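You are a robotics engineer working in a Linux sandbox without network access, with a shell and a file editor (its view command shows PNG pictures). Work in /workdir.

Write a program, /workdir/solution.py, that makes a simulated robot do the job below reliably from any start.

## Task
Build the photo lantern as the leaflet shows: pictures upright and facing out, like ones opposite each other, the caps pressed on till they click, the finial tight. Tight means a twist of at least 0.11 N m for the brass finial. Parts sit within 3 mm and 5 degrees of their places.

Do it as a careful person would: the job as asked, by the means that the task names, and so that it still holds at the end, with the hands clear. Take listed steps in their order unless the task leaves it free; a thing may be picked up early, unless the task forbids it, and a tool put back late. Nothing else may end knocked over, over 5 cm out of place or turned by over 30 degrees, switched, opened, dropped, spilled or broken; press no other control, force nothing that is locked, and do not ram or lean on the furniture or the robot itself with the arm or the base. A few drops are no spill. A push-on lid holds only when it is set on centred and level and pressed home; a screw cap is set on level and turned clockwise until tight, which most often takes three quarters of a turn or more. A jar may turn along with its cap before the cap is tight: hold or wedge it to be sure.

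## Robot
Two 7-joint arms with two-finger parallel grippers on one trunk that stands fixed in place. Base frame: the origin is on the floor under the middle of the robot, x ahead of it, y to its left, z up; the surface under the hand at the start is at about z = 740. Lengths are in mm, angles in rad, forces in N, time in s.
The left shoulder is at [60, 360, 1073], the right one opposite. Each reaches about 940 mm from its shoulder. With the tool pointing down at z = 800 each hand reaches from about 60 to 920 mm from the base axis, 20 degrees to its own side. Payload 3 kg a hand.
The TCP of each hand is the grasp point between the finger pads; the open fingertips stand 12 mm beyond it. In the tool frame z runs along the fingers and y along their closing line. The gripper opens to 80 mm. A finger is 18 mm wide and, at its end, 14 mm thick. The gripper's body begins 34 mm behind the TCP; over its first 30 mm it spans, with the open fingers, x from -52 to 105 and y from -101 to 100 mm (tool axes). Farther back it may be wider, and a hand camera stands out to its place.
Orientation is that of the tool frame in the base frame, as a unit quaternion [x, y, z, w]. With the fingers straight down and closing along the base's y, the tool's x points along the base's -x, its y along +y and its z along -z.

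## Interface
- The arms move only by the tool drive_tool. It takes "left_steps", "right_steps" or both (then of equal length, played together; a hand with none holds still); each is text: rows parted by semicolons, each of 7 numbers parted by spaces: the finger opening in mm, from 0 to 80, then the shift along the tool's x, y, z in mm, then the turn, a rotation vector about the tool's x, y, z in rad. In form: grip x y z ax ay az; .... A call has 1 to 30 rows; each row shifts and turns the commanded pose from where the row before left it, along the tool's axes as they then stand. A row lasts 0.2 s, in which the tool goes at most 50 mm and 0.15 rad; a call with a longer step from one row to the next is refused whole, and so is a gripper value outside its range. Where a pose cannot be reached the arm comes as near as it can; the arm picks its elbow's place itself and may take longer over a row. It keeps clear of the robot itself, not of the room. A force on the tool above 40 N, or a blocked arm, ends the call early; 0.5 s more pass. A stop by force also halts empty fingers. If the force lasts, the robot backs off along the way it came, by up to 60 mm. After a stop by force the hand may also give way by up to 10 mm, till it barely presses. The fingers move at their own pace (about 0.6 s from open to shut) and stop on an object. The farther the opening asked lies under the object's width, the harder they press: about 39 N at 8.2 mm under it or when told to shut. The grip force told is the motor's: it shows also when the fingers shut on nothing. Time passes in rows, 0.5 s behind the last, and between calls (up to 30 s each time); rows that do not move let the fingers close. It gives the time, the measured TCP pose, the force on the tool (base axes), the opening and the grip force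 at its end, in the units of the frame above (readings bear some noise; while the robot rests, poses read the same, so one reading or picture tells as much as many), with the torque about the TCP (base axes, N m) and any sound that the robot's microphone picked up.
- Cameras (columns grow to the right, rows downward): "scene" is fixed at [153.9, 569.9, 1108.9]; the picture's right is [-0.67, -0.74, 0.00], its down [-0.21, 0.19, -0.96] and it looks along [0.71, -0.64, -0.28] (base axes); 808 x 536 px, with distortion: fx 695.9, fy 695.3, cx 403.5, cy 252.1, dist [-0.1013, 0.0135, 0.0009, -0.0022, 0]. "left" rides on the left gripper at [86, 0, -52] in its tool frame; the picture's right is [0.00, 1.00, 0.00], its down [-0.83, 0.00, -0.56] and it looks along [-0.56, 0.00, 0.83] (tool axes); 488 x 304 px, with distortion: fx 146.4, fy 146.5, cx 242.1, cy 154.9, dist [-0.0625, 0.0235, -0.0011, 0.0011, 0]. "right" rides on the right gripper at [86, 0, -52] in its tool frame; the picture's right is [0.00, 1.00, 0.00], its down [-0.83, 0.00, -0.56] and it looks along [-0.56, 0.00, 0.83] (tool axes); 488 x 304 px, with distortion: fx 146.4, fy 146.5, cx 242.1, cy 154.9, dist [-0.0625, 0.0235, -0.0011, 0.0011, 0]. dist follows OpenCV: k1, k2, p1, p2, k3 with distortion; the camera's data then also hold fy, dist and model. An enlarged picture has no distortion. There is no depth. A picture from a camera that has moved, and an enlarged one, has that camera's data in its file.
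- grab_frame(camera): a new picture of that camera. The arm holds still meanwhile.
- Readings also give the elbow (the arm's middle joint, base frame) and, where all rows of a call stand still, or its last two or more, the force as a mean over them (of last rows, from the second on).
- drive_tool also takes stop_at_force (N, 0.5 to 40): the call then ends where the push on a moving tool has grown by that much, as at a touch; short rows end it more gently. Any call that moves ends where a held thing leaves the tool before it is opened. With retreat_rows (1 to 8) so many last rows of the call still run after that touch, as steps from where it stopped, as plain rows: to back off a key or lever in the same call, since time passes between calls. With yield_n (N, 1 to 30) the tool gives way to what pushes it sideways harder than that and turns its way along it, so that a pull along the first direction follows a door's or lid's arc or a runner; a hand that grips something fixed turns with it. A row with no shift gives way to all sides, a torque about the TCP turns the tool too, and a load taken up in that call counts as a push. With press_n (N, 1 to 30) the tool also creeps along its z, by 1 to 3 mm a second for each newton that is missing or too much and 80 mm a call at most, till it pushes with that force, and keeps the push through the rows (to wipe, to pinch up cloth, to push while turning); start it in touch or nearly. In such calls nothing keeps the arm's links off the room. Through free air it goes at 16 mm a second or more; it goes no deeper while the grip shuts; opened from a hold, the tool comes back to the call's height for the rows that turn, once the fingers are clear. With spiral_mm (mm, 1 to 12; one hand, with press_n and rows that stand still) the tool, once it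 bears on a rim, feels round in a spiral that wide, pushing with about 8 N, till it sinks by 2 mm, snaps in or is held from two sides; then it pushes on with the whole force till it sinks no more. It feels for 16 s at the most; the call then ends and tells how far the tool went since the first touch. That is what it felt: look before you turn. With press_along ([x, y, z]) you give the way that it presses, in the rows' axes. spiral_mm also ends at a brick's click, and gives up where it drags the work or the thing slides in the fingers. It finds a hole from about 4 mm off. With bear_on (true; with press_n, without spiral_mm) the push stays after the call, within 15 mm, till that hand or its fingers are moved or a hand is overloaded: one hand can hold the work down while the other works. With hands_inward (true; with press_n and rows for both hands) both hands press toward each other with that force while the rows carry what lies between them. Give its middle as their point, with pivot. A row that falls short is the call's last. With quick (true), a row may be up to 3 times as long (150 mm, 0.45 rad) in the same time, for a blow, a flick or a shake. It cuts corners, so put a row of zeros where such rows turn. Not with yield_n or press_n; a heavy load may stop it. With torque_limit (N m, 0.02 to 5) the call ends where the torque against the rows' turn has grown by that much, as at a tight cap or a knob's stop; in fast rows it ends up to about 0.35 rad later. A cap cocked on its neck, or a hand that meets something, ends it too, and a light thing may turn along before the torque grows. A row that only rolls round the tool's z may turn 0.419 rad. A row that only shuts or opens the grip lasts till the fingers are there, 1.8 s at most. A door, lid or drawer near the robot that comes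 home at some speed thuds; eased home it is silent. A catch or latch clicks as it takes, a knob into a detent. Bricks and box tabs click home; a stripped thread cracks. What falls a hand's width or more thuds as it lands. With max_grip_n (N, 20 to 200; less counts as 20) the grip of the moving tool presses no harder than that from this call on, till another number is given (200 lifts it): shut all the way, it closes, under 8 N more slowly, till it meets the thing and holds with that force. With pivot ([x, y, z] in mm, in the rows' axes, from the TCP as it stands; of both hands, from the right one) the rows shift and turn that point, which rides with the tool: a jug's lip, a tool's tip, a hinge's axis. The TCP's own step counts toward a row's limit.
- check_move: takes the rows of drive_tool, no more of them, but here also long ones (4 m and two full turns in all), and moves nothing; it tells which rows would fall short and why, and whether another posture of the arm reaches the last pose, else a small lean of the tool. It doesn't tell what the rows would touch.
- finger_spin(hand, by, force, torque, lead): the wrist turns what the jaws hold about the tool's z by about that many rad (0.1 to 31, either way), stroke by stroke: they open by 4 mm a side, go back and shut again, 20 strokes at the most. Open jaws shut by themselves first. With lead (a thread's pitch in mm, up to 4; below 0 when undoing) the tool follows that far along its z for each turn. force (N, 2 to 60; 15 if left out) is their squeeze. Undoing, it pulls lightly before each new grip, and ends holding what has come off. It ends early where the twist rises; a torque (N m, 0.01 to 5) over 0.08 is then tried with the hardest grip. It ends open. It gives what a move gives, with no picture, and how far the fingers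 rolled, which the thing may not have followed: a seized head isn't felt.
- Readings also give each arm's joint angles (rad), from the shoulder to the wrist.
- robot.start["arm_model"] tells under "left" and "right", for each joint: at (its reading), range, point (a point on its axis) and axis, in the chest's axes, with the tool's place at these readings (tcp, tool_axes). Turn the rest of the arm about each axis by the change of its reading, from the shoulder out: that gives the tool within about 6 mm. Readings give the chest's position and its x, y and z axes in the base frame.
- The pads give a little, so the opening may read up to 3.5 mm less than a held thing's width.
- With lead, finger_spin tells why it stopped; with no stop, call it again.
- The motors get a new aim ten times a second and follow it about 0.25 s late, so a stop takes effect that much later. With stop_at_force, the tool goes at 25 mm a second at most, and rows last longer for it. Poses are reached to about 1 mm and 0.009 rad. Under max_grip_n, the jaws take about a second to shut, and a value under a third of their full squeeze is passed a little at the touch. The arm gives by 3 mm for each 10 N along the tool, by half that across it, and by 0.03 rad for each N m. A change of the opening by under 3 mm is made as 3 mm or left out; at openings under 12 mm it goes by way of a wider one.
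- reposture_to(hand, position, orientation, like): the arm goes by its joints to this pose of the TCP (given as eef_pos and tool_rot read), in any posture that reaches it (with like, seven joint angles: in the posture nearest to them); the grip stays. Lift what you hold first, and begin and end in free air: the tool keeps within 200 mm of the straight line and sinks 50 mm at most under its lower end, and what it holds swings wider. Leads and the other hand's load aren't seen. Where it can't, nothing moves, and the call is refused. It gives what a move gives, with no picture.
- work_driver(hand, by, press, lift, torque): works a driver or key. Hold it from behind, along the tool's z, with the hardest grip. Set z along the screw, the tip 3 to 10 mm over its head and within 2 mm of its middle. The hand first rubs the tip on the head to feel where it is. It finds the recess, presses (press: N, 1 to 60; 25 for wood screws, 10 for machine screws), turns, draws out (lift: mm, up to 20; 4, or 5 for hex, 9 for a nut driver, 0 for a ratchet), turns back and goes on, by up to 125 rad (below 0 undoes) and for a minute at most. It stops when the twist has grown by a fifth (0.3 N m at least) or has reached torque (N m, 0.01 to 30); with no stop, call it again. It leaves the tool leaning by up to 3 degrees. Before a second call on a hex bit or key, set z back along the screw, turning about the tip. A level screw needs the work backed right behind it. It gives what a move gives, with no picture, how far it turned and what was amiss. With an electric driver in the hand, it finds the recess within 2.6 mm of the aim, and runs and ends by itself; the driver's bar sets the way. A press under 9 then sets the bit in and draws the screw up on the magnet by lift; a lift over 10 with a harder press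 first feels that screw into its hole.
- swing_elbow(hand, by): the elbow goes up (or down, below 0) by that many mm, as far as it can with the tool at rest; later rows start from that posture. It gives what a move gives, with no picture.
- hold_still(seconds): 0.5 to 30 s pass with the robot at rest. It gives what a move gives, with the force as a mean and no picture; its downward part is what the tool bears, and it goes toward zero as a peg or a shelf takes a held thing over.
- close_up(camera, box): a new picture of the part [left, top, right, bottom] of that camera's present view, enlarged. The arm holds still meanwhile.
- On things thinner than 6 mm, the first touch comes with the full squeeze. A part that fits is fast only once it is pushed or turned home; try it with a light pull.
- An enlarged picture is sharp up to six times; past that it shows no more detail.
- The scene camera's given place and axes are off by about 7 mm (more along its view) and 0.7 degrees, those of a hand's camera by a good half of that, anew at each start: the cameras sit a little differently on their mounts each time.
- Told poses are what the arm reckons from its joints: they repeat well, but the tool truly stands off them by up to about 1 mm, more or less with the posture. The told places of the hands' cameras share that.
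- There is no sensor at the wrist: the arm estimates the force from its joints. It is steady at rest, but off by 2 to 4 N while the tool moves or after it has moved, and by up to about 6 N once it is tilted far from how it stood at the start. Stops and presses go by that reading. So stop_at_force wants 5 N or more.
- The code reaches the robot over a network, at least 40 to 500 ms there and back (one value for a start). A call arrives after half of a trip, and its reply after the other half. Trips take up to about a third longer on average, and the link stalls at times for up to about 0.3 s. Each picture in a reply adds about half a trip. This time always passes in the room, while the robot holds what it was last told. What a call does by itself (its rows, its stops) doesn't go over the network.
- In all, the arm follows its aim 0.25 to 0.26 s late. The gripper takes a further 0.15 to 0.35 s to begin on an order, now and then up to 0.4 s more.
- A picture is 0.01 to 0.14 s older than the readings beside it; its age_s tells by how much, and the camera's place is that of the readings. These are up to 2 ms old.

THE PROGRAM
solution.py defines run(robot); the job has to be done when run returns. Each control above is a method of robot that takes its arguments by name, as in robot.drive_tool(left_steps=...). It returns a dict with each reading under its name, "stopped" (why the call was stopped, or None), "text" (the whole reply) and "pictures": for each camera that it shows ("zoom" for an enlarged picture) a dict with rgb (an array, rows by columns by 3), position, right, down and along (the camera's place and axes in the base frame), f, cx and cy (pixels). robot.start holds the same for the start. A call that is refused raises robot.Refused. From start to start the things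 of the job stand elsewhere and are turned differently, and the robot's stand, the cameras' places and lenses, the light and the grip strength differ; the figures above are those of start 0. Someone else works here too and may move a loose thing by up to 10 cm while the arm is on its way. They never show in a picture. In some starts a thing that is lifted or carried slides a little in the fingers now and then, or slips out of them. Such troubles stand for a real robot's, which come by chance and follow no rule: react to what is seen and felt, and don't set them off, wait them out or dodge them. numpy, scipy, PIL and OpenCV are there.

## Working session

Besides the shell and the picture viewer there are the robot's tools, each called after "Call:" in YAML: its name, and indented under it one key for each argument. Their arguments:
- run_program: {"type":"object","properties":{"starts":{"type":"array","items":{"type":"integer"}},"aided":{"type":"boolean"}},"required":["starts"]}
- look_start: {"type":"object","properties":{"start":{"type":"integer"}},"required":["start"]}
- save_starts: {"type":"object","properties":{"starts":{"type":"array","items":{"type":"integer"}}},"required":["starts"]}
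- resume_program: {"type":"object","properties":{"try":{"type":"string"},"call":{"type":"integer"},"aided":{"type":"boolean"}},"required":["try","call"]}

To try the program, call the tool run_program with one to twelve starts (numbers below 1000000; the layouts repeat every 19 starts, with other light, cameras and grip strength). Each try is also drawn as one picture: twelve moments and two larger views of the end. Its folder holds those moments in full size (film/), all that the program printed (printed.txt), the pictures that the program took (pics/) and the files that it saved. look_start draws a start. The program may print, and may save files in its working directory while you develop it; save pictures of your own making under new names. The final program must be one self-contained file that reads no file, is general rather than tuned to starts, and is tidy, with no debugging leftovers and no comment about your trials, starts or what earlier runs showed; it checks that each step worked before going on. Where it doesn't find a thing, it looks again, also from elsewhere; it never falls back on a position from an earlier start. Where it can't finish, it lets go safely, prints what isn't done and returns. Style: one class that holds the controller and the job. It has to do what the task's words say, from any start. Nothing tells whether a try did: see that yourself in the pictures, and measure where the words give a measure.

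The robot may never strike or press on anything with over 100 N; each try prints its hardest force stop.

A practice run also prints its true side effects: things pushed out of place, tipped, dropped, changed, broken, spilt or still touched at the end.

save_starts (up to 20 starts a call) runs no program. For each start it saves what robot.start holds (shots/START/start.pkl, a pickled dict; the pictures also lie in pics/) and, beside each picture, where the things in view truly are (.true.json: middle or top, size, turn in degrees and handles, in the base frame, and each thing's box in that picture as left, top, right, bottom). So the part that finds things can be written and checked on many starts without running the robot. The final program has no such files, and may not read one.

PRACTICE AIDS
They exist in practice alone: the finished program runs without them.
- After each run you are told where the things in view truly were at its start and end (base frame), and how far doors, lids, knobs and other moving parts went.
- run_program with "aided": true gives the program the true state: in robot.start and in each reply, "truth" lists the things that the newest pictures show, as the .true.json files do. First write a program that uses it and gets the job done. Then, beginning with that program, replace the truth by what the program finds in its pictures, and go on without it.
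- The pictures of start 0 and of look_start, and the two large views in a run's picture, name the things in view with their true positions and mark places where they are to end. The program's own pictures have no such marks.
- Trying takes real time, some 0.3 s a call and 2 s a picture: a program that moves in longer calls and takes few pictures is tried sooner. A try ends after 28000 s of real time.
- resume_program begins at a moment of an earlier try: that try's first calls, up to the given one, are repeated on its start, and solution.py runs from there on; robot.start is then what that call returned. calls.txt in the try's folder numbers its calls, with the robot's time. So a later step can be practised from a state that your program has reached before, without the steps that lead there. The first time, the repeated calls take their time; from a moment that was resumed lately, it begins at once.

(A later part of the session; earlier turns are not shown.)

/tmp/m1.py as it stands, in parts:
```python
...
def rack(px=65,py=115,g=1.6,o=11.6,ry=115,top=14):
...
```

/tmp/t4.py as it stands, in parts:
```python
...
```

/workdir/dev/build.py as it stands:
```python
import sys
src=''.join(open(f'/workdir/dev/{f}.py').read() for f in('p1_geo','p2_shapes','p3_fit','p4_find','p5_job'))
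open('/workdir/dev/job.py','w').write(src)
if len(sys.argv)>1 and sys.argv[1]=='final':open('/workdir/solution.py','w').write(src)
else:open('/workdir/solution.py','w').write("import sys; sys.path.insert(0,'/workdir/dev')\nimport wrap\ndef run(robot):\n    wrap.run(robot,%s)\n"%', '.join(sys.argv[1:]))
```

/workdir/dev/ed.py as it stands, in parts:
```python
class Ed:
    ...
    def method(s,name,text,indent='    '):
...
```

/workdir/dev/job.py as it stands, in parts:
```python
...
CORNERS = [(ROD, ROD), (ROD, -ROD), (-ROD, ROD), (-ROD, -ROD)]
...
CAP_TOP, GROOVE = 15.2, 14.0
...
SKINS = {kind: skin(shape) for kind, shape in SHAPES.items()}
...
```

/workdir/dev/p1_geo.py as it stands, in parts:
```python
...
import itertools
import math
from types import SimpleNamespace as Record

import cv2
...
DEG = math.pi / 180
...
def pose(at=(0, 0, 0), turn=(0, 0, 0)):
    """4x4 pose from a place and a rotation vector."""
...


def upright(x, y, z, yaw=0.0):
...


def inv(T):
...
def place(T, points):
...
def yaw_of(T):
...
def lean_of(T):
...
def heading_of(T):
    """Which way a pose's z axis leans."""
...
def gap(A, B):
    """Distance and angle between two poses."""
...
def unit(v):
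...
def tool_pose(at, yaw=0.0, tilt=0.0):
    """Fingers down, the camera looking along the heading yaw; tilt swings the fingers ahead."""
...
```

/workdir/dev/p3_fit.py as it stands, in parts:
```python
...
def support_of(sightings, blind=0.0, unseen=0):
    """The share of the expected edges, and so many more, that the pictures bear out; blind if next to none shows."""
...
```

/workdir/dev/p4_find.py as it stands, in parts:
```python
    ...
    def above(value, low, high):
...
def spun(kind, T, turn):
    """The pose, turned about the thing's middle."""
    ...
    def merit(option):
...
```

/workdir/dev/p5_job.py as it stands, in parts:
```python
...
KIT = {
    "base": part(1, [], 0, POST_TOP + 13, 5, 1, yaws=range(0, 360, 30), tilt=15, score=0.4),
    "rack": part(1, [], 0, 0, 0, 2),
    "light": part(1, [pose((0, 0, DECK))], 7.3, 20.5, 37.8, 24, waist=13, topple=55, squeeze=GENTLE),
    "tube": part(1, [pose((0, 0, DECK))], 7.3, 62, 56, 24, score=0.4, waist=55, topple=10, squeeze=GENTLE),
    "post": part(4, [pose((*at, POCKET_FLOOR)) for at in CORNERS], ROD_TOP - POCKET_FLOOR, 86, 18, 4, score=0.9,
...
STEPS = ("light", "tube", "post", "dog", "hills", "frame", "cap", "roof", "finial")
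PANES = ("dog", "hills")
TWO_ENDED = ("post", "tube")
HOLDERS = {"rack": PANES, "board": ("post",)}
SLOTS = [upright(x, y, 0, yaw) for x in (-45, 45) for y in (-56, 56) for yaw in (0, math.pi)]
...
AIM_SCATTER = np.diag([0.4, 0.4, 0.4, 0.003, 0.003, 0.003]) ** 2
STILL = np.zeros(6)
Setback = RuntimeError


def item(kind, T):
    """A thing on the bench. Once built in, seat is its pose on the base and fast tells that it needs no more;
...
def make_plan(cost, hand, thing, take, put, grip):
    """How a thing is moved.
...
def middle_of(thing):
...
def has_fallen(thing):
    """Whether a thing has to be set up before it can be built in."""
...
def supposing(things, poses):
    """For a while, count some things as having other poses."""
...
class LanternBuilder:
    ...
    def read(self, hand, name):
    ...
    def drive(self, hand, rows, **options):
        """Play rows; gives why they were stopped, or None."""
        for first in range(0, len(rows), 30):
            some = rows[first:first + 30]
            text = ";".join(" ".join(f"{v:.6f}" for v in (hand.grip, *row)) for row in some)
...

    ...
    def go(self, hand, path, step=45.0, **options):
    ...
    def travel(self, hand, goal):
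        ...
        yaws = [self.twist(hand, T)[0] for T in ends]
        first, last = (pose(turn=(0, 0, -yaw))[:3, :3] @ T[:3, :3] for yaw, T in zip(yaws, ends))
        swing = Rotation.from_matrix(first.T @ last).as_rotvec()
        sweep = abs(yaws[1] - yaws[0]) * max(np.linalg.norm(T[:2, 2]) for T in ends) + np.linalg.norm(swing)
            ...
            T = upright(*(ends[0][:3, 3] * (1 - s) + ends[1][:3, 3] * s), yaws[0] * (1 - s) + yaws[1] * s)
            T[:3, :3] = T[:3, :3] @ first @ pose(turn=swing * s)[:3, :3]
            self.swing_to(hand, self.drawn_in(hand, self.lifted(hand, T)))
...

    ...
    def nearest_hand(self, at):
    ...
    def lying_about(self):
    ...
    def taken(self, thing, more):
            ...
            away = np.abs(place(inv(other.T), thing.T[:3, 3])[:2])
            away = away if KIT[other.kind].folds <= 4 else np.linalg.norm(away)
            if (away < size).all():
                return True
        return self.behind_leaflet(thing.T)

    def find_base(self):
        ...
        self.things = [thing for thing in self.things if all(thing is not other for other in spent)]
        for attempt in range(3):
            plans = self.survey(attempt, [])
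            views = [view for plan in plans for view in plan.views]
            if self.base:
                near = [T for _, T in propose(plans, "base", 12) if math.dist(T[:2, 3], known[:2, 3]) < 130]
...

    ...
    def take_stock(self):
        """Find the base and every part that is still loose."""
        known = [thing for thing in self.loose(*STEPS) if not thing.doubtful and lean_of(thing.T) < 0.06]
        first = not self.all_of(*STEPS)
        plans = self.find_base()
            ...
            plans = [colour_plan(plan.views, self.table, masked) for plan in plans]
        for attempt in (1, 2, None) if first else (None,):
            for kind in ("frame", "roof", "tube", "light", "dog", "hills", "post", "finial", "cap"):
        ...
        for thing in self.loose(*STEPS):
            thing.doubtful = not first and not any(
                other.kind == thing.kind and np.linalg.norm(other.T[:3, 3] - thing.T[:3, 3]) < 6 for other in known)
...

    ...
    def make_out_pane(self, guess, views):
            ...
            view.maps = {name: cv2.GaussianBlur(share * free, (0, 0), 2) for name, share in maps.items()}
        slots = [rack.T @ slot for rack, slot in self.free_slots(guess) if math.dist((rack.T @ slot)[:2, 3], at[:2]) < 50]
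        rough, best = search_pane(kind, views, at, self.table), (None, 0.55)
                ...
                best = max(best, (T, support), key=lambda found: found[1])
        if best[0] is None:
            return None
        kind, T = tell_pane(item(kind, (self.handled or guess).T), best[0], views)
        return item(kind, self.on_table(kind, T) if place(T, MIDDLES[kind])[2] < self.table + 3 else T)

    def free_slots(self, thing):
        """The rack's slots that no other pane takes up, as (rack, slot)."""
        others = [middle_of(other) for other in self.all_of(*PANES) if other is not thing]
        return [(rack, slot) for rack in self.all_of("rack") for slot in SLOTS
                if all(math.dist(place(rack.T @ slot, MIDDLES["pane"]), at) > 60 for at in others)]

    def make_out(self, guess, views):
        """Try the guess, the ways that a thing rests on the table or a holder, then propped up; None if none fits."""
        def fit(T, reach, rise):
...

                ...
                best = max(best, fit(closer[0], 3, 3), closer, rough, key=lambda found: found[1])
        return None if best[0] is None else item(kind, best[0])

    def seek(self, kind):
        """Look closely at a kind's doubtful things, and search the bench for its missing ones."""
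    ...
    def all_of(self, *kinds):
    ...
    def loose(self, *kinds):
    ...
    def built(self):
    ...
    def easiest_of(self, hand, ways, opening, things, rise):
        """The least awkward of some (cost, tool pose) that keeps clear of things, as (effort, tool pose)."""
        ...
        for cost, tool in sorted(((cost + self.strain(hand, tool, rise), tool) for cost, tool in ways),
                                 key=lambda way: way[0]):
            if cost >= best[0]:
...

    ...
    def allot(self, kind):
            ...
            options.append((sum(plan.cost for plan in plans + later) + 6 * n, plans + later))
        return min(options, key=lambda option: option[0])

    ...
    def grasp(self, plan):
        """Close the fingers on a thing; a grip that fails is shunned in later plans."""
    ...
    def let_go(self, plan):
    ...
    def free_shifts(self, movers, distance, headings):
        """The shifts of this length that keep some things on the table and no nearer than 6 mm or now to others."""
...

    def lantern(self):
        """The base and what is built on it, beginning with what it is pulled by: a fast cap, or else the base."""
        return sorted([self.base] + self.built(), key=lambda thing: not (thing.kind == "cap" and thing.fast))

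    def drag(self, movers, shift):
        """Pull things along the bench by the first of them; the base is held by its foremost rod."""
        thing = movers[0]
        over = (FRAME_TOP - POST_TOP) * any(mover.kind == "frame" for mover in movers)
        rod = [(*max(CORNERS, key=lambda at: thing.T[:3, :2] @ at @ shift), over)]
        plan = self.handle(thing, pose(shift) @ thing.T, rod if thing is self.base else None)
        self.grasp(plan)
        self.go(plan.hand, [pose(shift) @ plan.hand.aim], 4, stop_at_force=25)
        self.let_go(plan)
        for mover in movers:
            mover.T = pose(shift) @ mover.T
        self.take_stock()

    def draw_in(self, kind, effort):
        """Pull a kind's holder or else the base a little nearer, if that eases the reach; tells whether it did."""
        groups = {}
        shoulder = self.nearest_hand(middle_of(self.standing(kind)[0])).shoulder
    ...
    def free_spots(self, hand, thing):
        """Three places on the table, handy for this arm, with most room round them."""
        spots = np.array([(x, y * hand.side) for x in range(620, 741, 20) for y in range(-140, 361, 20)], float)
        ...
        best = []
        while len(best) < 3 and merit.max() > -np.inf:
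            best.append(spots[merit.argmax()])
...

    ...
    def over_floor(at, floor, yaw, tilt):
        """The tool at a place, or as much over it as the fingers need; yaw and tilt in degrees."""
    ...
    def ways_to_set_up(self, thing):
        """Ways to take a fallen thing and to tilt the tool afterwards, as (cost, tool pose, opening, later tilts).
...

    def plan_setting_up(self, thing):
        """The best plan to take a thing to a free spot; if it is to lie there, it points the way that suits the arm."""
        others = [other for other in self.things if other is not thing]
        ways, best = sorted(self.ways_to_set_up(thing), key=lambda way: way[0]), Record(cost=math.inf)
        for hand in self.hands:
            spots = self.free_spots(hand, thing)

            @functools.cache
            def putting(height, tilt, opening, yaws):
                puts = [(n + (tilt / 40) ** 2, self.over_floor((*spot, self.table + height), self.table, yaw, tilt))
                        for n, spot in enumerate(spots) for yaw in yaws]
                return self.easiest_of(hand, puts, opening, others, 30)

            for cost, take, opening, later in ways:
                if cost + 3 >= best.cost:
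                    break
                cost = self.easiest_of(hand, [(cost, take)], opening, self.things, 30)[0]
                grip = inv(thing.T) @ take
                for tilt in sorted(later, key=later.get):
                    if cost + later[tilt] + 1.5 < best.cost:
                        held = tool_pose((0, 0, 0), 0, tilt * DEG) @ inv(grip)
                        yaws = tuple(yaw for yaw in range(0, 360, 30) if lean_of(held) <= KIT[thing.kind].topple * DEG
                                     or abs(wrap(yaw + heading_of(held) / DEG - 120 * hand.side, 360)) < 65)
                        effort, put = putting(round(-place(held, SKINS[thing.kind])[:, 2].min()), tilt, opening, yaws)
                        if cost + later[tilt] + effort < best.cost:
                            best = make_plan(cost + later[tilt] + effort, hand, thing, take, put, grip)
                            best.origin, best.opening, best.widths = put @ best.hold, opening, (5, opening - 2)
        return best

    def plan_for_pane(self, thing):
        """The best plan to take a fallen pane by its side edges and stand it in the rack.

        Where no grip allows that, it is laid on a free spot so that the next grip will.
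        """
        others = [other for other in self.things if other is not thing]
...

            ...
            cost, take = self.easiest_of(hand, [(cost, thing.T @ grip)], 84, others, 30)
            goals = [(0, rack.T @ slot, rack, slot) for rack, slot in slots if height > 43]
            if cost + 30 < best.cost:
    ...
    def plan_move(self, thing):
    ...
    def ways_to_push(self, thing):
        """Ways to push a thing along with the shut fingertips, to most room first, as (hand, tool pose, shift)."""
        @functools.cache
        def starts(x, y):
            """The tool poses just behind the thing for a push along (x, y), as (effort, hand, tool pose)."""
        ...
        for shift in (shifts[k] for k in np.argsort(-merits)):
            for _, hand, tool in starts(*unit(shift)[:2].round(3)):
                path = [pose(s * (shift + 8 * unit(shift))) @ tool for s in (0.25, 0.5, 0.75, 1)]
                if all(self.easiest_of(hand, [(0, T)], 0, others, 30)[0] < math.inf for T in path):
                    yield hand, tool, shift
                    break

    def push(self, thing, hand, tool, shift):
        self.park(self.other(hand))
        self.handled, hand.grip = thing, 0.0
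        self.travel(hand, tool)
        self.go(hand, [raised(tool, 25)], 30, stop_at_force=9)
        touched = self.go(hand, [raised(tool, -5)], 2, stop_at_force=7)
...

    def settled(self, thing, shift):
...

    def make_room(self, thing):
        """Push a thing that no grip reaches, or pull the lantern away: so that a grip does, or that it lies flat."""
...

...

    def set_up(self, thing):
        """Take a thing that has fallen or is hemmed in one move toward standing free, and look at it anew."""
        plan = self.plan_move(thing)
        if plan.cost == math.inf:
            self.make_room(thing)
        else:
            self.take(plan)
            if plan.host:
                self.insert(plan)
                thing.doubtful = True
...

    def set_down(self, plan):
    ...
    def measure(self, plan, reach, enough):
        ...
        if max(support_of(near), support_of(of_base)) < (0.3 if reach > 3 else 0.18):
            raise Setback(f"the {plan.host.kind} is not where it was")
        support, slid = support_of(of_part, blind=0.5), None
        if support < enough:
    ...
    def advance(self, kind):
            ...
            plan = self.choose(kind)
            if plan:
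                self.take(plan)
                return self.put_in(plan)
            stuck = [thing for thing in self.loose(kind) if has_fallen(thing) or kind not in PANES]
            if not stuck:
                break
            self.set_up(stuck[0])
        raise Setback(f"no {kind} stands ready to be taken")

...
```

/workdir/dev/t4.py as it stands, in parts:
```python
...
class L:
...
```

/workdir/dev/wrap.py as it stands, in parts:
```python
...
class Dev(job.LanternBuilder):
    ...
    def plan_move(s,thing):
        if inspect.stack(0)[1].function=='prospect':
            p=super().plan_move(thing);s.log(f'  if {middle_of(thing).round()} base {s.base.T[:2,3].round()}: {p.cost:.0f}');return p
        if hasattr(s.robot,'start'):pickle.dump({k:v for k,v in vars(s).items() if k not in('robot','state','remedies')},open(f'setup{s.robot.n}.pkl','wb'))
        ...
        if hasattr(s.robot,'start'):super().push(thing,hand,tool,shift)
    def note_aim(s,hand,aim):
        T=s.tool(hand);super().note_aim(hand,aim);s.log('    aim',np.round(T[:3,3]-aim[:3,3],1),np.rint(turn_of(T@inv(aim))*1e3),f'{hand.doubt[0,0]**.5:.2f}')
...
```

```bash
cd /workdir/dev; cat > /tmp/e3.py <<'E'
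import sys;sys.path.insert(0,'/tmp')
from ed import Ed
with Ed('p5_job.py') as e:
    e("""            away = away if KIT[other.kind].folds <= 4 else np.linalg.norm(away)
            if (away < size).all():
""","""            away = away if KIT[other.kind].folds <= 4 else np.linalg.norm(away)
            if (away < size).all() and math.dist(middle_of(other)[:2], thing.T[:2, 3]) < np.linalg.norm(size) + 20:
""")
    e("""        return None if best[0] is None else item(kind, best[0])
""","""        if best[0] is None:
            return None
        return item(kind, spun(kind, best[0], (math.pi * (kind in TWO_ENDED and best[0][2, 2] < 0), 0, 0)))
""")
    e.method('lantern','''
    def lantern(self):
        """The base and what is built on it, beginning with what it is best pulled by."""
        return sorted([self.base] + self.built(), key=lambda thing: (*HANDLES, thing.kind).index(thing.kind))
''')
    e('''HOLDERS = {''','''HANDLES = ("frame", "post", *PANES, "cap", "base")
HOLDERS = {''')
    e.method('drag','''
    def drag(self, movers, shift):
        """Pull things along the bench by the first of them that a hand can take; the base by its foremost rod."""
        rod = [(*max(CORNERS, key=lambda at: self.base.T[:3, :2] @ at @ shift), 0)]
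        plans = (self.plan([thing], [thing.T], rod if thing is self.base else None)[0][0] for thing in movers
                 if thing.kind in HANDLES and (thing.fast or thing.seat is None))
        plan = next((plan for plan in plans if plan.cost < math.inf), None)
        if not plan:
            raise Setback("no grip reaches what is to be pulled")
        self.grasp(plan)
        self.go(plan.hand, [pose(shift) @ plan.hand.aim], 4, stop_at_force=25)
        self.let_go(plan)
        for mover in movers:
            mover.T = pose(shift) @ mover.T
        self.take_stock()
''')
    e("while len(best) < 3 and merit.max()","while len(best) < 4 and merit.max()")
    e('"""Three places on the table,','"""Four places on the table,')
    e.method('plan_setting_up','''
    def plan_setting_up(self, thing):
        """The best plan to take a thing to a free spot; if it is to lie there, then so that it can be stood up next."""
        @functools.cache
        def next_effort(x, y, heading):
            ways = [(0, self.over_floor((x, y, 0), self.table, heading + skew, tilt)) for skew, tilt in ((180, 30), (0, -55))]
            return min(self.easiest_of(hand, ways, KIT[thing.kind].width + 20, others, 30)[0] for hand in self.hands)

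        @functools.cache
        def putting(side, height, tilt, opening, heading):
            puts = [(n + (tilt / 40) ** 2 + (0 if heading is None else next_effort(*spot, (yaw + heading) % 360)),
                     self.over_floor((*spot, self.table + height), self.table, yaw, tilt))
                    for n, spot in enumerate(spots[side]) for yaw in range(0, 360, 30)]
            return self.easiest_of(self.hands[side < 0], puts, opening, others, 30)

        others = [other for other in self.things if other is not thing]
        spots = {hand.side: self.free_spots(hand, thing) for hand in self.hands}
        best = Record(cost=math.inf)
        for (cost, take, opening, later), hand in itertools.product(sorted(self.ways_to_set_up(thing), key=first), self.hands):
            if cost + 3 >= best.cost:
                break
            cost = self.easiest_of(hand, [(cost, take)], opening, self.things, 30)[0]
            grip = inv(thing.T) @ take
            for tilt in sorted(later, key=later.get):
                if cost + later[tilt] + 1.5 < best.cost:
                    held = tool_pose((0, 0, 0), 0, tilt * DEG) @ inv(grip)
                    stands = lean_of(held) <= KIT[thing.kind].topple * DEG
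                    effort, put = putting(hand.side, round(-place(held, SKINS[thing.kind])[:, 2].min()), tilt, opening,
                                          None if stands else 15 * round(heading_of(held) / DEG / 15))
                    if cost + later[tilt] + effort < best.cost:
                        best = make_plan(cost + later[tilt] + effort, hand, thing, take, put, grip)
                        best.origin, best.opening, best.widths = put @ best.hold, opening, (5, opening - 2)
        return best
''')
    e("STILL = np.zeros(6)\n","STILL = np.zeros(6)\nfirst = operator.itemgetter(0)\n")
    e.method('free_slots','''
    def free_slots(self, thing):
        """The rack's slots that nothing else takes up or lies across, as (rack, slot)."""
        others = [other for other in self.lying_about() if other is not thing and other.kind != "rack"]
        tree = KDTree(np.vstack([place(other.T, SKINS[other.kind]) for other in others]))
        return [(rack, slot) for rack in self.all_of("rack") for slot in SLOTS
                if tree.query(place(rack.T @ slot, SKINS["pane"]))[0].min() > 8]
''')
    e("""            goals = [(0, rack.T @ slot, rack, slot) for rack, slot in slots if height > 43]""",
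      """            goals = [(max(tilt + 45, 0), rack.T @ slot, rack, slot) for rack, slot in slots if height > 43]""")
    e("""                    yield hand, tool, shift
""","""                    yield effort, hand, tool, shift
""")
    e("for _, hand, tool in starts(","for effort, hand, tool in starts(")
    e("to most room first, as (hand, tool pose, shift).","to most room first: (effort, hand, tool, shift).")
    e("""        self.handled, hand.grip = thing, 0.0
""","""        self.handled, hand.grip = thing, 0.0
        self.failed.append(tool)
""")
    e.method('make_room','''
    def ways_to_clear(self, thing):
        """Plans that take a standing neighbour of a thing elsewhere: a pane to another slot, others to a free spot."""
        for other in self.loose(*STEPS):
            if other is thing or has_fallen(other) or self.distance(thing, other) > 100:
                continue
            if other.kind in PANES:
                goals = [(rack.T @ slot, rack, slot) for rack, slot in self.free_slots(other)
                         if gap(rack.T @ slot, other.T)[0] > 50 and gap(rack.T @ slot, other.T)[1] < 1]
            else:
                spots = self.free_spots(self.nearest_hand(middle_of(other)), other)[:2]
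                goals = [(upright(*spot, self.table, yaw_of(other.T)), None, None) for spot in spots]
            for (T, host, seat), (plan,) in zip(goals, self.plan([other], [T for T, _, _ in goals])):
                if plan.cost < math.inf:
                    plan.host, plan.seat, plan.entry = host, seat, GROOVE
                    plan.origin = other.T if host else plan.put @ inv(plan.take)
                    yield plan, T

    @staticmethod
    def distance(thing, other):
        """How far a thing's middle is from another thing, seen from above."""
        return np.linalg.norm(place(other.T, SKINS[other.kind])[:, :2] - middle_of(thing)[:2], axis=1).min()

    def make_room(self, thing):
        """Push a thing that no grip reaches, or take away what hems it in: so that a grip does, or more nearly."""
        def prospect(movers, poses):
            with supposing(movers, poses):
                x, _, z = middle_of(thing)
                crowding = sum(max(120 - self.distance(thing, other), 0) * np.ptp(SKINS[other.kind][:, 2]) / 500
                               for other in self.loose("base", *STEPS) if other is not thing)
                return min(self.plan_move(thing).cost, 80 + z - self.table + max(x - 820, 0) / 2 + crowding)

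        options, movers, away = [], self.lantern(), self.base.T[:3, 3] - middle_of(thing)
        for effort, hand, tool, shift in itertools.islice(self.ways_to_push(thing), 12):
            cost = prospect([thing], [self.settled(thing, shift)]) + np.linalg.norm(shift) / 8 + effort
            options.append((cost, self.push, (thing, hand, tool, shift)))
        for plan, T in self.ways_to_clear(thing):
            options.append((prospect([plan.thing], [T]) + plan.cost / 2 + 8, self.relocate, (plan,)))
        shifts = [shift for distance in (25, 45, 70) for shift in self.free_shifts(movers, distance, range(0, 360, 20))
                  if shift @ unit(away) > 10 and np.linalg.norm(away) < 200]
        for shift in sorted(shifts, key=lambda shift: 0.5 * max(shift[0], 0) - shift @ unit(away))[:6]:
            cost = prospect(movers, [pose(shift) @ mover.T for mover in movers]) + np.linalg.norm(shift) / 8 + 16
            options.append((cost, self.drag, (movers, shift)))
        if not options:
            raise Setback(f"no grip reaches the {thing.kind}")
        _, remedy, arguments = min(options, key=lambda option: option[0] + 8 * self.remedies.count(option[1]))
        self.remedies.append(remedy)
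        remedy(*arguments)

    def relocate(self, plan):
        """Take a thing to a slot of the rack or a place on the table, and look at it anew."""
        self.take(plan)
        if plan.host:
            self.insert(plan)
            plan.thing.doubtful = True
            self.let_go(plan)
        else:
            self.failed.append(plan.put)
            self.set_down(plan)
        self.seek(plan.thing.kind)
''')
    e.method('set_up','''
    def set_up(self, thing):
        """Take a thing that has fallen or is hemmed in one move toward standing free."""
        plan = self.plan_move(thing)
        if plan.cost < math.inf:
            return self.relocate(plan)
        self.make_room(thing)
        self.seek(thing.kind)
''')
    e("""            if plan:
                self.take(plan)
                return self.put_in(plan)
            stuck = [thing for thing in self.loose(kind) if has_fallen(thing) or kind not in PANES]
            if not stuck:
                break
            self.set_up(stuck[0])
""","""            if plan:
                self.remedies = []
                self.take(plan)
                return self.put_in(plan)
            if not self.loose(kind):
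                break
            self.set_up(max(self.loose(kind), key=has_fallen))
""")
    e("""        for attempt in range(3):
            self.line_up(plan)
            self.heard = ""
            if self.lower(plan, feel=attempt > 0):""","""        for attempt in range(5 if plan.edgewise else 3):
            self.line_up(plan)
            self.heard = ""
            if self.lower(plan, feel=attempt > 0 and not plan.edgewise):""")
    e("""            raise Setback(f"the {plan.host.kind} is not where it was")
""","""            if support_of(near, blind=None) is not None:
                raise Setback(f"the {plan.host.kind} is not where it was")
            values["base"], spreads["base"] = np.zeros(6), np.zeros(6)
""")
    e("        first = not self.all_of(*STEPS)","        anew = not self.all_of(*STEPS)")
    e("(1, 2, None) if first else","(1, 2, None) if anew else")
    e("thing.doubtful = not first and","thing.doubtful = not anew and")
    e("""        for first in range(0, len(rows), 30):
            some = rows[first:first + 30]""","""        for start in range(0, len(rows), 30):
            some = rows[start:start + 30]""")
    e("        first, last = (pose(turn","        before, after = (pose(turn")
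    e("Rotation.from_matrix(first.T @ last)","Rotation.from_matrix(before.T @ after)")
    e("T[:3, :3] @ first @ pose","T[:3, :3] @ before @ pose")
    e.s=e.s.replace("key=lambda option: option[0])","key=first)").replace("key=lambda way: way[0])","key=first)")
with Ed('p1_geo.py') as e:
    e("import math\n","import math\nimport operator\n")
s=open('wrap.py').read()
s=s.replace("""    def note_aim(s,hand,aim):""","""    def relocate(s,p):
        if inspect.stack(0)[1].function=='make_room':s.log('SETUP clear',p.thing.kind,p.hand.name,middle_of(p.thing),'>',p.put[:3,3])
        if hasattr(s.robot,'start'):super().relocate(p)
    def note_aim(s,hand,aim):""")
s=s.replace("s.log(f'  if {middle_of(thing).round()} base {s.base.T[:2,3].round()}: {p.cost:.0f}')","s.log(f'  if {middle_of(thing).round()} base {s.base.T[:2,3].round()}: {p.cost:.0f}') if 0 else 0")
open('wrap.py','w').write(s)
E
python3 /tmp/e3.py && grep -n "first" p5_job.py | grep -v '"""' | cut -c1-140; python3 build.py; time timeout 550 python3 /tmp/t4.py 043_start124/setup561 043_start120/setup321 043_start122/setup513 043_start122/setup1283 043_start124/setup1295 043_start124/setup1274 2>&1 | cut -c1-220
```

```text
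10:    entry, rest: how far over its seat it first meets the lantern, and at most comes to rest.
51:first = operator.itemgetter(0)
734:                                 key=first):
813:        return min(options, key=first)
964:                        best = min(best, (cost, name, shift), key=first)
1046:        for (cost, take, opening, later), hand in itertools.product(sorted(self.ways_to_set_up(thing), key=first), self.hands):
1117:            return sorted((way for way in ways if way[0] < math.inf), key=first)
043_start120/setup321.pkl post [ 765. -205.  750.] 90 head 33 base [707.  35.]
    SETUP none post
    SETUP clear roof right [ 715.09 -161.17  766.23] > [ 720.   -140.    783.24]
2s
043_start122/setup1283.pkl roof [ 930. -281.  771.] 127 head -73 base [745. -11.]
    SETUP none roof
    SETUP push roof right at [ 865.62 -273.3   783.61] yaw 135 tilt -50 by [19.92 -1.8   0.  ]
4s
043_start122/setup513.pkl dog [662. 122. 750.] 90 head 143 base [744. -12.]
    SETUP none dog
    SETUP push dog left at [626.25 183.34 752.36] yaw -60 tilt 0 by [ 10.12 -17.25   0.  ]
20s
043_start124/setup1274.pkl dog [784. 207. 764.] 91 head -95 base [699.   4.]
    SETUP dog left cost 39.7 yaw -95 tilt 9 at [783.51 206.71 777.73] str 653 bend 0 > yaw -105 tilt 10 at [620.   340.   755.48] str 494 bend 0 lean 90 None (1s)
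043_start124/setup1274.pkl cap [616. -67. 748.] 87 head -69 base [699.   4.]
    SETUP cap left cost 51.6 yaw 21 tilt 20 at [615.81 -67.34 755.16] str 596 bend 0 > yaw -90 tilt 20 at [660.   220.   755.58] str 531 bend 0 lean 87 None (2s)
043_start124/setup1295.pkl cap [ 721. -360.  748.] 87 head -150 base [699.   4.]
    SETUP cap right cost 38.6 yaw 30 tilt -15 at [ 719.58 -360.41  754.78] str 628 bend 0 > yaw -30 tilt -10 at [620.   140.   755.19] str 683 bend 0 lean 92 None (1s)
real	0m31.765s
user	0m28.841s
sys	0m2.764s
```

```bash
cd /workdir/dev; ls; wc -l p*.py; ls /workdir/runs | tail -20; cat /tmp/x.drops; cat wrap.py
```

```text
__pycache__
around.sh
bak
bak2
bak3
bak4
build.py
ed.py
fits.py
job.py
kin.py
layouts.pkl
lib.py
lk.py
mont.py
off.py
p1_geo.py
p2_shapes.py
p3_fit.py
p4_find.py
p5_job.py
p5_old.py
rec.py
sum.sh
sv.py
t4.py
top.py
undef.py
virt.py
wrap.py
   210 p1_geo.py
   122 p2_shapes.py
   159 p3_fit.py
   194 p4_find.py
  1540 p5_job.py
   973 p5_old.py
  3198 total
035_start101
036_start101
037_start101
038_start101
039_start101
040_start101
041_start106
042_start104
043_start120
043_start121
043_start122
043_start123
043_start124
043_start125
043_start126
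043_start127
044_start0
045_start130
045_start131
rep
{120:([('post',1,.5),('dog',0,.3),('hills',1,.8),('cap',0,.5)],None),
 121:([('tube',0,.6),('dog',1,.6),('hills',0,.5),('finial',0,.6)],None),
 122:([('light',0,.7),('dog',0,.8),('hills',1,.4),('roof',0,.6)],None),
 123:([('post',2,.7),('dog',1,.2),('hills',0,.9),('frame',0,.6)],None),
 124:([('post',0,.4),('dog',0,.55),('hills',1,.65),('cap',2,.85)],None),
 125:([('tube',0,.85),('dog',1,.9),('hills',0,.15),('cap',1,.3)],None),
 126:([('post',3,.9),('dog',0,.7),('hills',1,.95),('roof',0,.4)],None),
 127:([('post',1,.2),('dog',1,.45),('hills',0,.7),('finial',0,.9)],None),
 0:([],None)}
import os;os.environ['OMP_NUM_THREADS']=os.environ['OPENBLAS_NUM_THREADS']='1'
import pickle,time,os,sys,traceback,inspect,importlib.util,glob
spec=importlib.util.spec_from_file_location('job','/workdir/dev/job.py');job=importlib.util.module_from_spec(spec);spec.loader.exec_module(job)
globals().update({k:v for k,v in vars(job).items() if not k.startswith('__') and k!='run'})
np.set_printoptions(precision=2,suppress=True,linewidth=200)
def draw(view,items,name=''):
    im=view.rgb[:,:,::-1].astype(np.uint8).copy()
    for s,T in items:
        sc=scan_edges(Record(view=view,shape=s.shape,T=T,moves=[],others=s.others),{},.5)
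        if sc is None:continue
        for p,t in zip(sc.pixels,sc.outer):cv2.circle(im,tuple(np.rint(p*8).astype(int)),6,(0,255,0) if t else (255,0,255),-1,cv2.LINE_AA,3)
    im=cv2.resize(im,(488,308),interpolation=cv2.INTER_AREA) if im.shape[1]>500 else im
    cv2.putText(im,name,(3,14),0,.5,(0,255,255),1);return im
class Proxy:
    def __init__(s,r,n=0):s._r=r;s.n=n;s.start=r.start;s.Refused=r.Refused;s.f=open('log.txt','a');s.t0=time.time();s.truth=None;s.rec=None
    def record(s,name,k,r):
        if isinstance(s._r,Replay):return
        if s.rec is None:
            p=f'/workdir/rec/{time.time():.0f}_{os.getpid()}.pkl';s.rec=open(p,'wb');open('rec.txt','w').write(p);pickle.dump(dict(s.start),s.rec)
        pickle.dump((s.n,name,k,r),s.rec);s.rec.flush()
    def log(s,*a):print(*a,file=s.f,flush=True)
    def __getattr__(s,name):
        def f(**k):
            r=getattr(s._r,name)(**k);s.n+=1;s.record(name,k,r)
            if r.get('truth'):s.truth=r['truth']
            if name in('close_up','grab_frame'):return r
            h=k.get('hand') or ('left' if 'left_steps' in k else 'right' if 'right_steps' in k else None)
            who='<'.join(x.function for x in inspect.stack(0)[1:9] if x.function not in('call','move','drive','go','run','build','f','advance','put_in','main'))
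            o={a:b for a,b in k.items() if not a.endswith('_steps') and a not in('hand','press_along','position','orientation','like')}
            if h and h+'_eef_pos' in r:
                s.log(f"#{s.n} t{r['t']} {h[0]} {who} n{k.get(h+'_steps','').count(';')+1} {o or ''} p{r[h+'_eef_pos']} F{r[h+'_wrist_force']} Mz{r[h+'_ft_torque'][2]} w{r[h+'_width']}/{r[h+'_grip_force']} q{r[h+'_joint angles'][3]:.2f},{r[h+'_joint angles'][6]:.2f}".replace(', ',','),(r['stopped'] or '')[:90],{a[:60]:b for a,b in r.items() if not a.startswith(('left_','right_','chest','left j','right j','stopped')) and a not in('t','text','stopped','pictures','truth')} or '')
                if name not in('drive_tool','reposture_to') or (r['stopped'] and 'as was asked' not in r['stopped']) or 'press_n' in k:s.log('    TEXT',' | '.join(l for l in r['text'].split('\n') if not l.startswith(('left_','right_','chest','t:','truth','left joints','right joints'))))
            elif name!='hold_still':s.log(f'#{s.n} {name} {who}',r['text'][:600])
            return r
        return f
class Dev(job.LanternBuilder):
    nfit=0
    def log(s,*a):s.robot.log(*a)
    def judge(s,sightings,values):
        sup=super().judge(sightings,values);st=[x.function for x in inspect.stack(0)[1:4]]
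        if 'find' in st or 'pin_down' in st or 'make_out' in st or 'make_out_pane' in st:return sup
        if 'find_base' in st:s.log(f'  base? {sup:.2f}',moved(sightings[0],values)[:2,3]);return sup
        s.nfit+=1;V={}
        for x in sightings:V.setdefault(id(x.view),[]).append(x)
        ims=[draw(L[0].view,[(x,moved(x,values)) for x in L],f'{s.nfit} {st[0]}<{st[1]} '+' '.join(f'{x.share:.2f}' for x in L)) for L in list(V.values())[:6]]
        os.makedirs('fits',exist_ok=True);cv2.imwrite(f'fits/{s.nfit:04d}.jpg',np.hstack([cv2.resize(i,(488,308)) for i in ims]),[1,88])
        s.log(f'  fit{s.nfit} {st[0]}<{st[1]} {sup:.2f}',' '.join(f'{x.view.camera[0]}{x.share:.2f}/{x.count}' for x in sightings[:15]),' '.join(f'{k}={v*[1,1,1,1e3,1e3,1e3]}' for k,v in values.items() if v.any()))
        return sup
    def take_stock(s,*a,**k):
        r=super().take_stock(*a,**k)
        s.log('STOCK',' '.join(f"{t.kind}({t.T[0,3]:.0f},{t.T[1,3]:.0f},{t.T[2,3]:.0f},{yaw_of(t.T)/DEG:.0f}|{getattr(t,'merit',0):.2f})" for t in s.things if t.kind!='board'));return r
    def choose(s,kind):
        t0=time.time();p=super().choose(kind)
        if not p:return p
        h=p.hand;T=p.thing.T@p.take
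        s.log(f'PLAN {kind} {h.name} cost {p.cost:.1f} from {p.thing.T[:3,3]} seat {p.seat[:3,3]} tilt {math.asin(-p.grip[2,0])/DEG:.0f} spot {p.grip[:3,3]} yaw {s.twist(h,T)[0]/DEG:.0f}>{s.twist(h,p.put)[0]/DEG:.0f} stretch {s.stretch(h,T):.0f} {s.stretch(h,p.put):.0f} lean {math.asin(T[2,1])/DEG:.0f} ({time.time()-t0:.1f}s)');return p
    def make_out_pane(s,*a):return s.make_out(*a)
    def make_out(s,g,views):
        kind,at=g.kind,middle_of(g);t0=time.time();pickle.dump((g,at,views,s.things,s.table,s.greys,s.handled),open(f'look{s.robot.n}.pkl','wb'));t=(super().make_out_pane if kind in PANES else super().make_out)(g,views)
        if t:T,sup=s.locate(t,views,1,.02,lean=.01,slack=.7,unseen=50)
        s.log('MADE OUT',kind,'at',at,'call',s.robot.n,t and f'{t.kind} {middle_of(t)} face {-t.T[:3,0]} lean {lean_of(t.T)/DEG:.0f} head {math.atan2(t.T[1,2],t.T[0,2])/DEG:.0f} sup {sup:.2f} fit{s.nfit}',f'{time.time()-t0:.0f}s');return t
    def plan_move(s,thing):
        if inspect.stack(0)[1].function=='prospect':
            p=super().plan_move(thing);s.log(f'  if {middle_of(thing).round()} base {s.base.T[:2,3].round()}: {p.cost:.0f}') if 0 else 0;return p
        if hasattr(s.robot,'start'):pickle.dump({k:v for k,v in vars(s).items() if k not in('robot','state','remedies')},open(f'setup{s.robot.n}.pkl','wb'))
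        t0=time.time();p=super().plan_move(thing)
        if p.cost==math.inf:s.log('SETUP none',thing.kind);return p
        h=p.hand;T=thing.T@p.take;P=p.put;tl=lambda T:f'yaw {s.twist(h,T)[0]/DEG:.0f} tilt {math.asin(-T[2,0])/DEG:.0f} at {T[:3,3]} str {s.stretch(h,T):.0f} bend {s.bend(h,T)/DEG:.0f}'
        s.log(f'SETUP {thing.kind} {h.name} cost {p.cost:.1f} {tl(T)} > {tl(P)} lean {lean_of(p.origin)/DEG:.0f} {p.host and p.host.kind} ({time.time()-t0:.0f}s)');return p
    def push(s,thing,hand,tool,shift):
        s.log('SETUP push',thing.kind,f'{hand.name} at {tool[:3,3]} yaw {s.twist(hand,tool)[0]/DEG:.0f} tilt {math.asin(-tool[2,0])/DEG:.0f} by {shift}')
        if hasattr(s.robot,'start'):super().push(thing,hand,tool,shift)
    def relocate(s,p):
        if inspect.stack(0)[1].function=='make_room':s.log('SETUP clear',p.thing.kind,p.hand.name,middle_of(p.thing),'>',p.put[:3,3])
        if hasattr(s.robot,'start'):super().relocate(p)
    def note_aim(s,hand,aim):
        T=s.tool(hand);super().note_aim(hand,aim);s.log('    aim',np.round(T[:3,3]-aim[:3,3],1),np.rint(turn_of(T@inv(aim))*1e3),f'{hand.doubt[0,0]**.5:.2f}')
    def off_seat(s,plan,T):
        r=super().off_seat(plan,T);w=inspect.stack(0)[1].function
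        if getattr(s,'_l',None)!=r:s.log(f'  off<{w} {r[0]:.2f} {r[1]:.2f} {r[2]*1e3:.1f}')
        s._l=r;return r
    nset=0;skip=()
    def report(s,text):
        s.log('REPORT',text,'| call',s.robot.n);s.nset+=1
        if s.drops is None or 'Setback' not in text:print(text)
        if s.drops is not None and s.nset>=4 and 'Setback' in text:
            k=next(kind for kind in STEPS if s.lacking(kind));s.skip=(*s.skip,k);s.nset=0;s.log('GIVEUP',k);print('gave up',k)
    def drag(s,t,shift):
        s.log('WAY',t[0].kind,shift)
        if hasattr(s.robot,'start'):super().drag(t,shift)
    def advance(s,kind):
        d={k:v for k,v in vars(s).items() if k not in('robot','remedies')};d['state']={k:v for k,v in s.state.items() if k!='pictures'}
        pickle.dump(d,open(f'state{s.robot.n}.pkl','wb'));s.log(f'==== {kind} call {s.robot.n} real {time.time()-s.robot.t0:.0f} cpu {time.process_time():.0f}')
        super().advance(kind);s.nset=0
    drops=None;until=None
    def travel(s,hand,goal):
        while s.drops and s.drops[0][0] in s.skip:s.drops.pop(0)
        if s.drops and hand.load and hand.load.kind==s.drops[0][0] and hand.plan.host is s.base and inspect.stack(0)[1].function=='line_up' and gap(hand.aim,goal)[0]>60:
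            kind,skip,d=s.drops[0]
            if skip:s.drops[0]=(kind,skip-1,d)
            else:
                s.drops.pop(0);A,B=(s.lifted(hand,T) for T in(hand.aim,goal));A=s.drawn_in(hand,A);ys=[s.twist(hand,T)[0] for T in(A,B)]
                n=1+int(gap(A,B)[0]/30);path=[A]
                for f in np.arange(1,n+1)/n:
                    T=upright(0,0,0,(ys[1]-ys[0])*f*min(1,.14*n/(abs(ys[1]-ys[0])+1e-6)))@A;T[:3,3]=A[:3,3]*(1-f)+B[:3,3]*f;path.append(s.drawn_in(hand,s.lifted(hand,T)))
                rows=s.rows_to(hand,path,32);L=np.cumsum([np.linalg.norm(r[:3]) for r in rows]);k=min(int(np.searchsorted(L,d if d>1 else d*L[-1])),len(rows)-1,25);s.log('DROP',kind,k,'of',len(rows))
                w=min(80,KIT[kind].width+12);text=';'.join(' '.join(f'{v:.6f}' for v in(0 if i<k-1 else w,*r)) for i,r in enumerate((rows[:k+2]+[STILL]*2)[:30]))
                s.call('drive_tool',**{hand.name+'_steps':text});s.forget_aim(hand);hand.grip=w;s.drive(hand,[STILL])
        return super().travel(hand,goal)
    def lacking(s,kind):
        if kind in s.skip:return 0
        if s.until and STEPS.index(kind)>STEPS.index(s.until):return 0
        return super().lacking(kind)
    resumed=False
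    def get_ready(s):
        if s.resumed:s.resumed=False;return
        super().get_ready()
    def back_off(s):
        if not s.resumed:super().back_off()
def upgrade(b):
    if not hasattr(b,'underlays'):b.underlays=[item('frame',t.T) for t in b.loose('frame')]
    b.remedies=[]
def run(robot,resume=None,n=0,fn=None):
    start=int(os.getcwd().split('start')[-1].split('/')[0].split('_')[0]);until=None
    if isinstance(resume,dict):
        resume,n,until=resume[start];resume=f'{resume}_start{start}'
    if resume:
        b=Dev.__new__(Dev);vars(b).update(pickle.load(open(glob.glob(f'/workdir/runs/{resume}/state{n}.pkl')[0],'rb')));b.robot=Proxy(robot,n);b.resumed=True;upgrade(b);[b.forget_aim(h) for h in b.hands if not hasattr(h,'aim')];[setattr(t,'T',pose(t.T[:3,3],turn_of(t.T))) for t in b.things]
    else:b=Dev(Proxy(robot))
    try:
        if fn and fn.endswith('.drops'):
            c=eval(open(fn).read());c=c.get(start,c.get(0)) if not resume else c['r']
            b.drops,b.until=list(c[0]),c[1];b.build()
        elif fn:
            g=dict(globals());exec(open(fn).read(),g);g['main'](b)
        else:
            if until:b.drops,b.until=[],until
            b.build()
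    except Exception:
        b.log(traceback.format_exc());print(traceback.format_exc()[-500:])
    b.log(f'END real {time.time()-b.robot.t0:.0f} cpu {time.process_time():.0f}')

class End(Exception):pass
class Replay:
    replay=True;Refused=KeyError
    def __init__(s,run,n):
        s.f=open(open(glob.glob(f'/workdir/runs/{run}/rec.txt')[0]).read(),'rb');s.start=pickle.load(s.f);s.n=n;s.last=10**9
    def __getattr__(s,name):
        def f(**k):
            while True:
                try:n,nm,kk,r=pickle.load(s.f)
                except EOFError:raise End()
                if n>s.n:break
            s.n=n
            if nm!=name or n>s.last:raise End(f'{n} {nm} {name}')
            return r
        return f
def replay(run,n,cls=None,last=10**9):
    os.makedirs('/workdir/runs/rep',exist_ok=True);os.system('rm -rf /workdir/runs/rep/*');os.chdir('/workdir/runs/rep');cls=cls or Dev;R=Replay(run,n);R.last=last
    if n:
        b=cls.__new__(cls);vars(b).update(pickle.load(open(glob.glob(f'/workdir/runs/{run}/state{n}.pkl')[0],'rb')));b.robot=Proxy(R,n);b.resumed=True
    else:b=cls(Proxy(R))
    try:b.build()
    except End as e:print('END',e)
    except job.Setback as e:print('Setback',e)
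    return b
```

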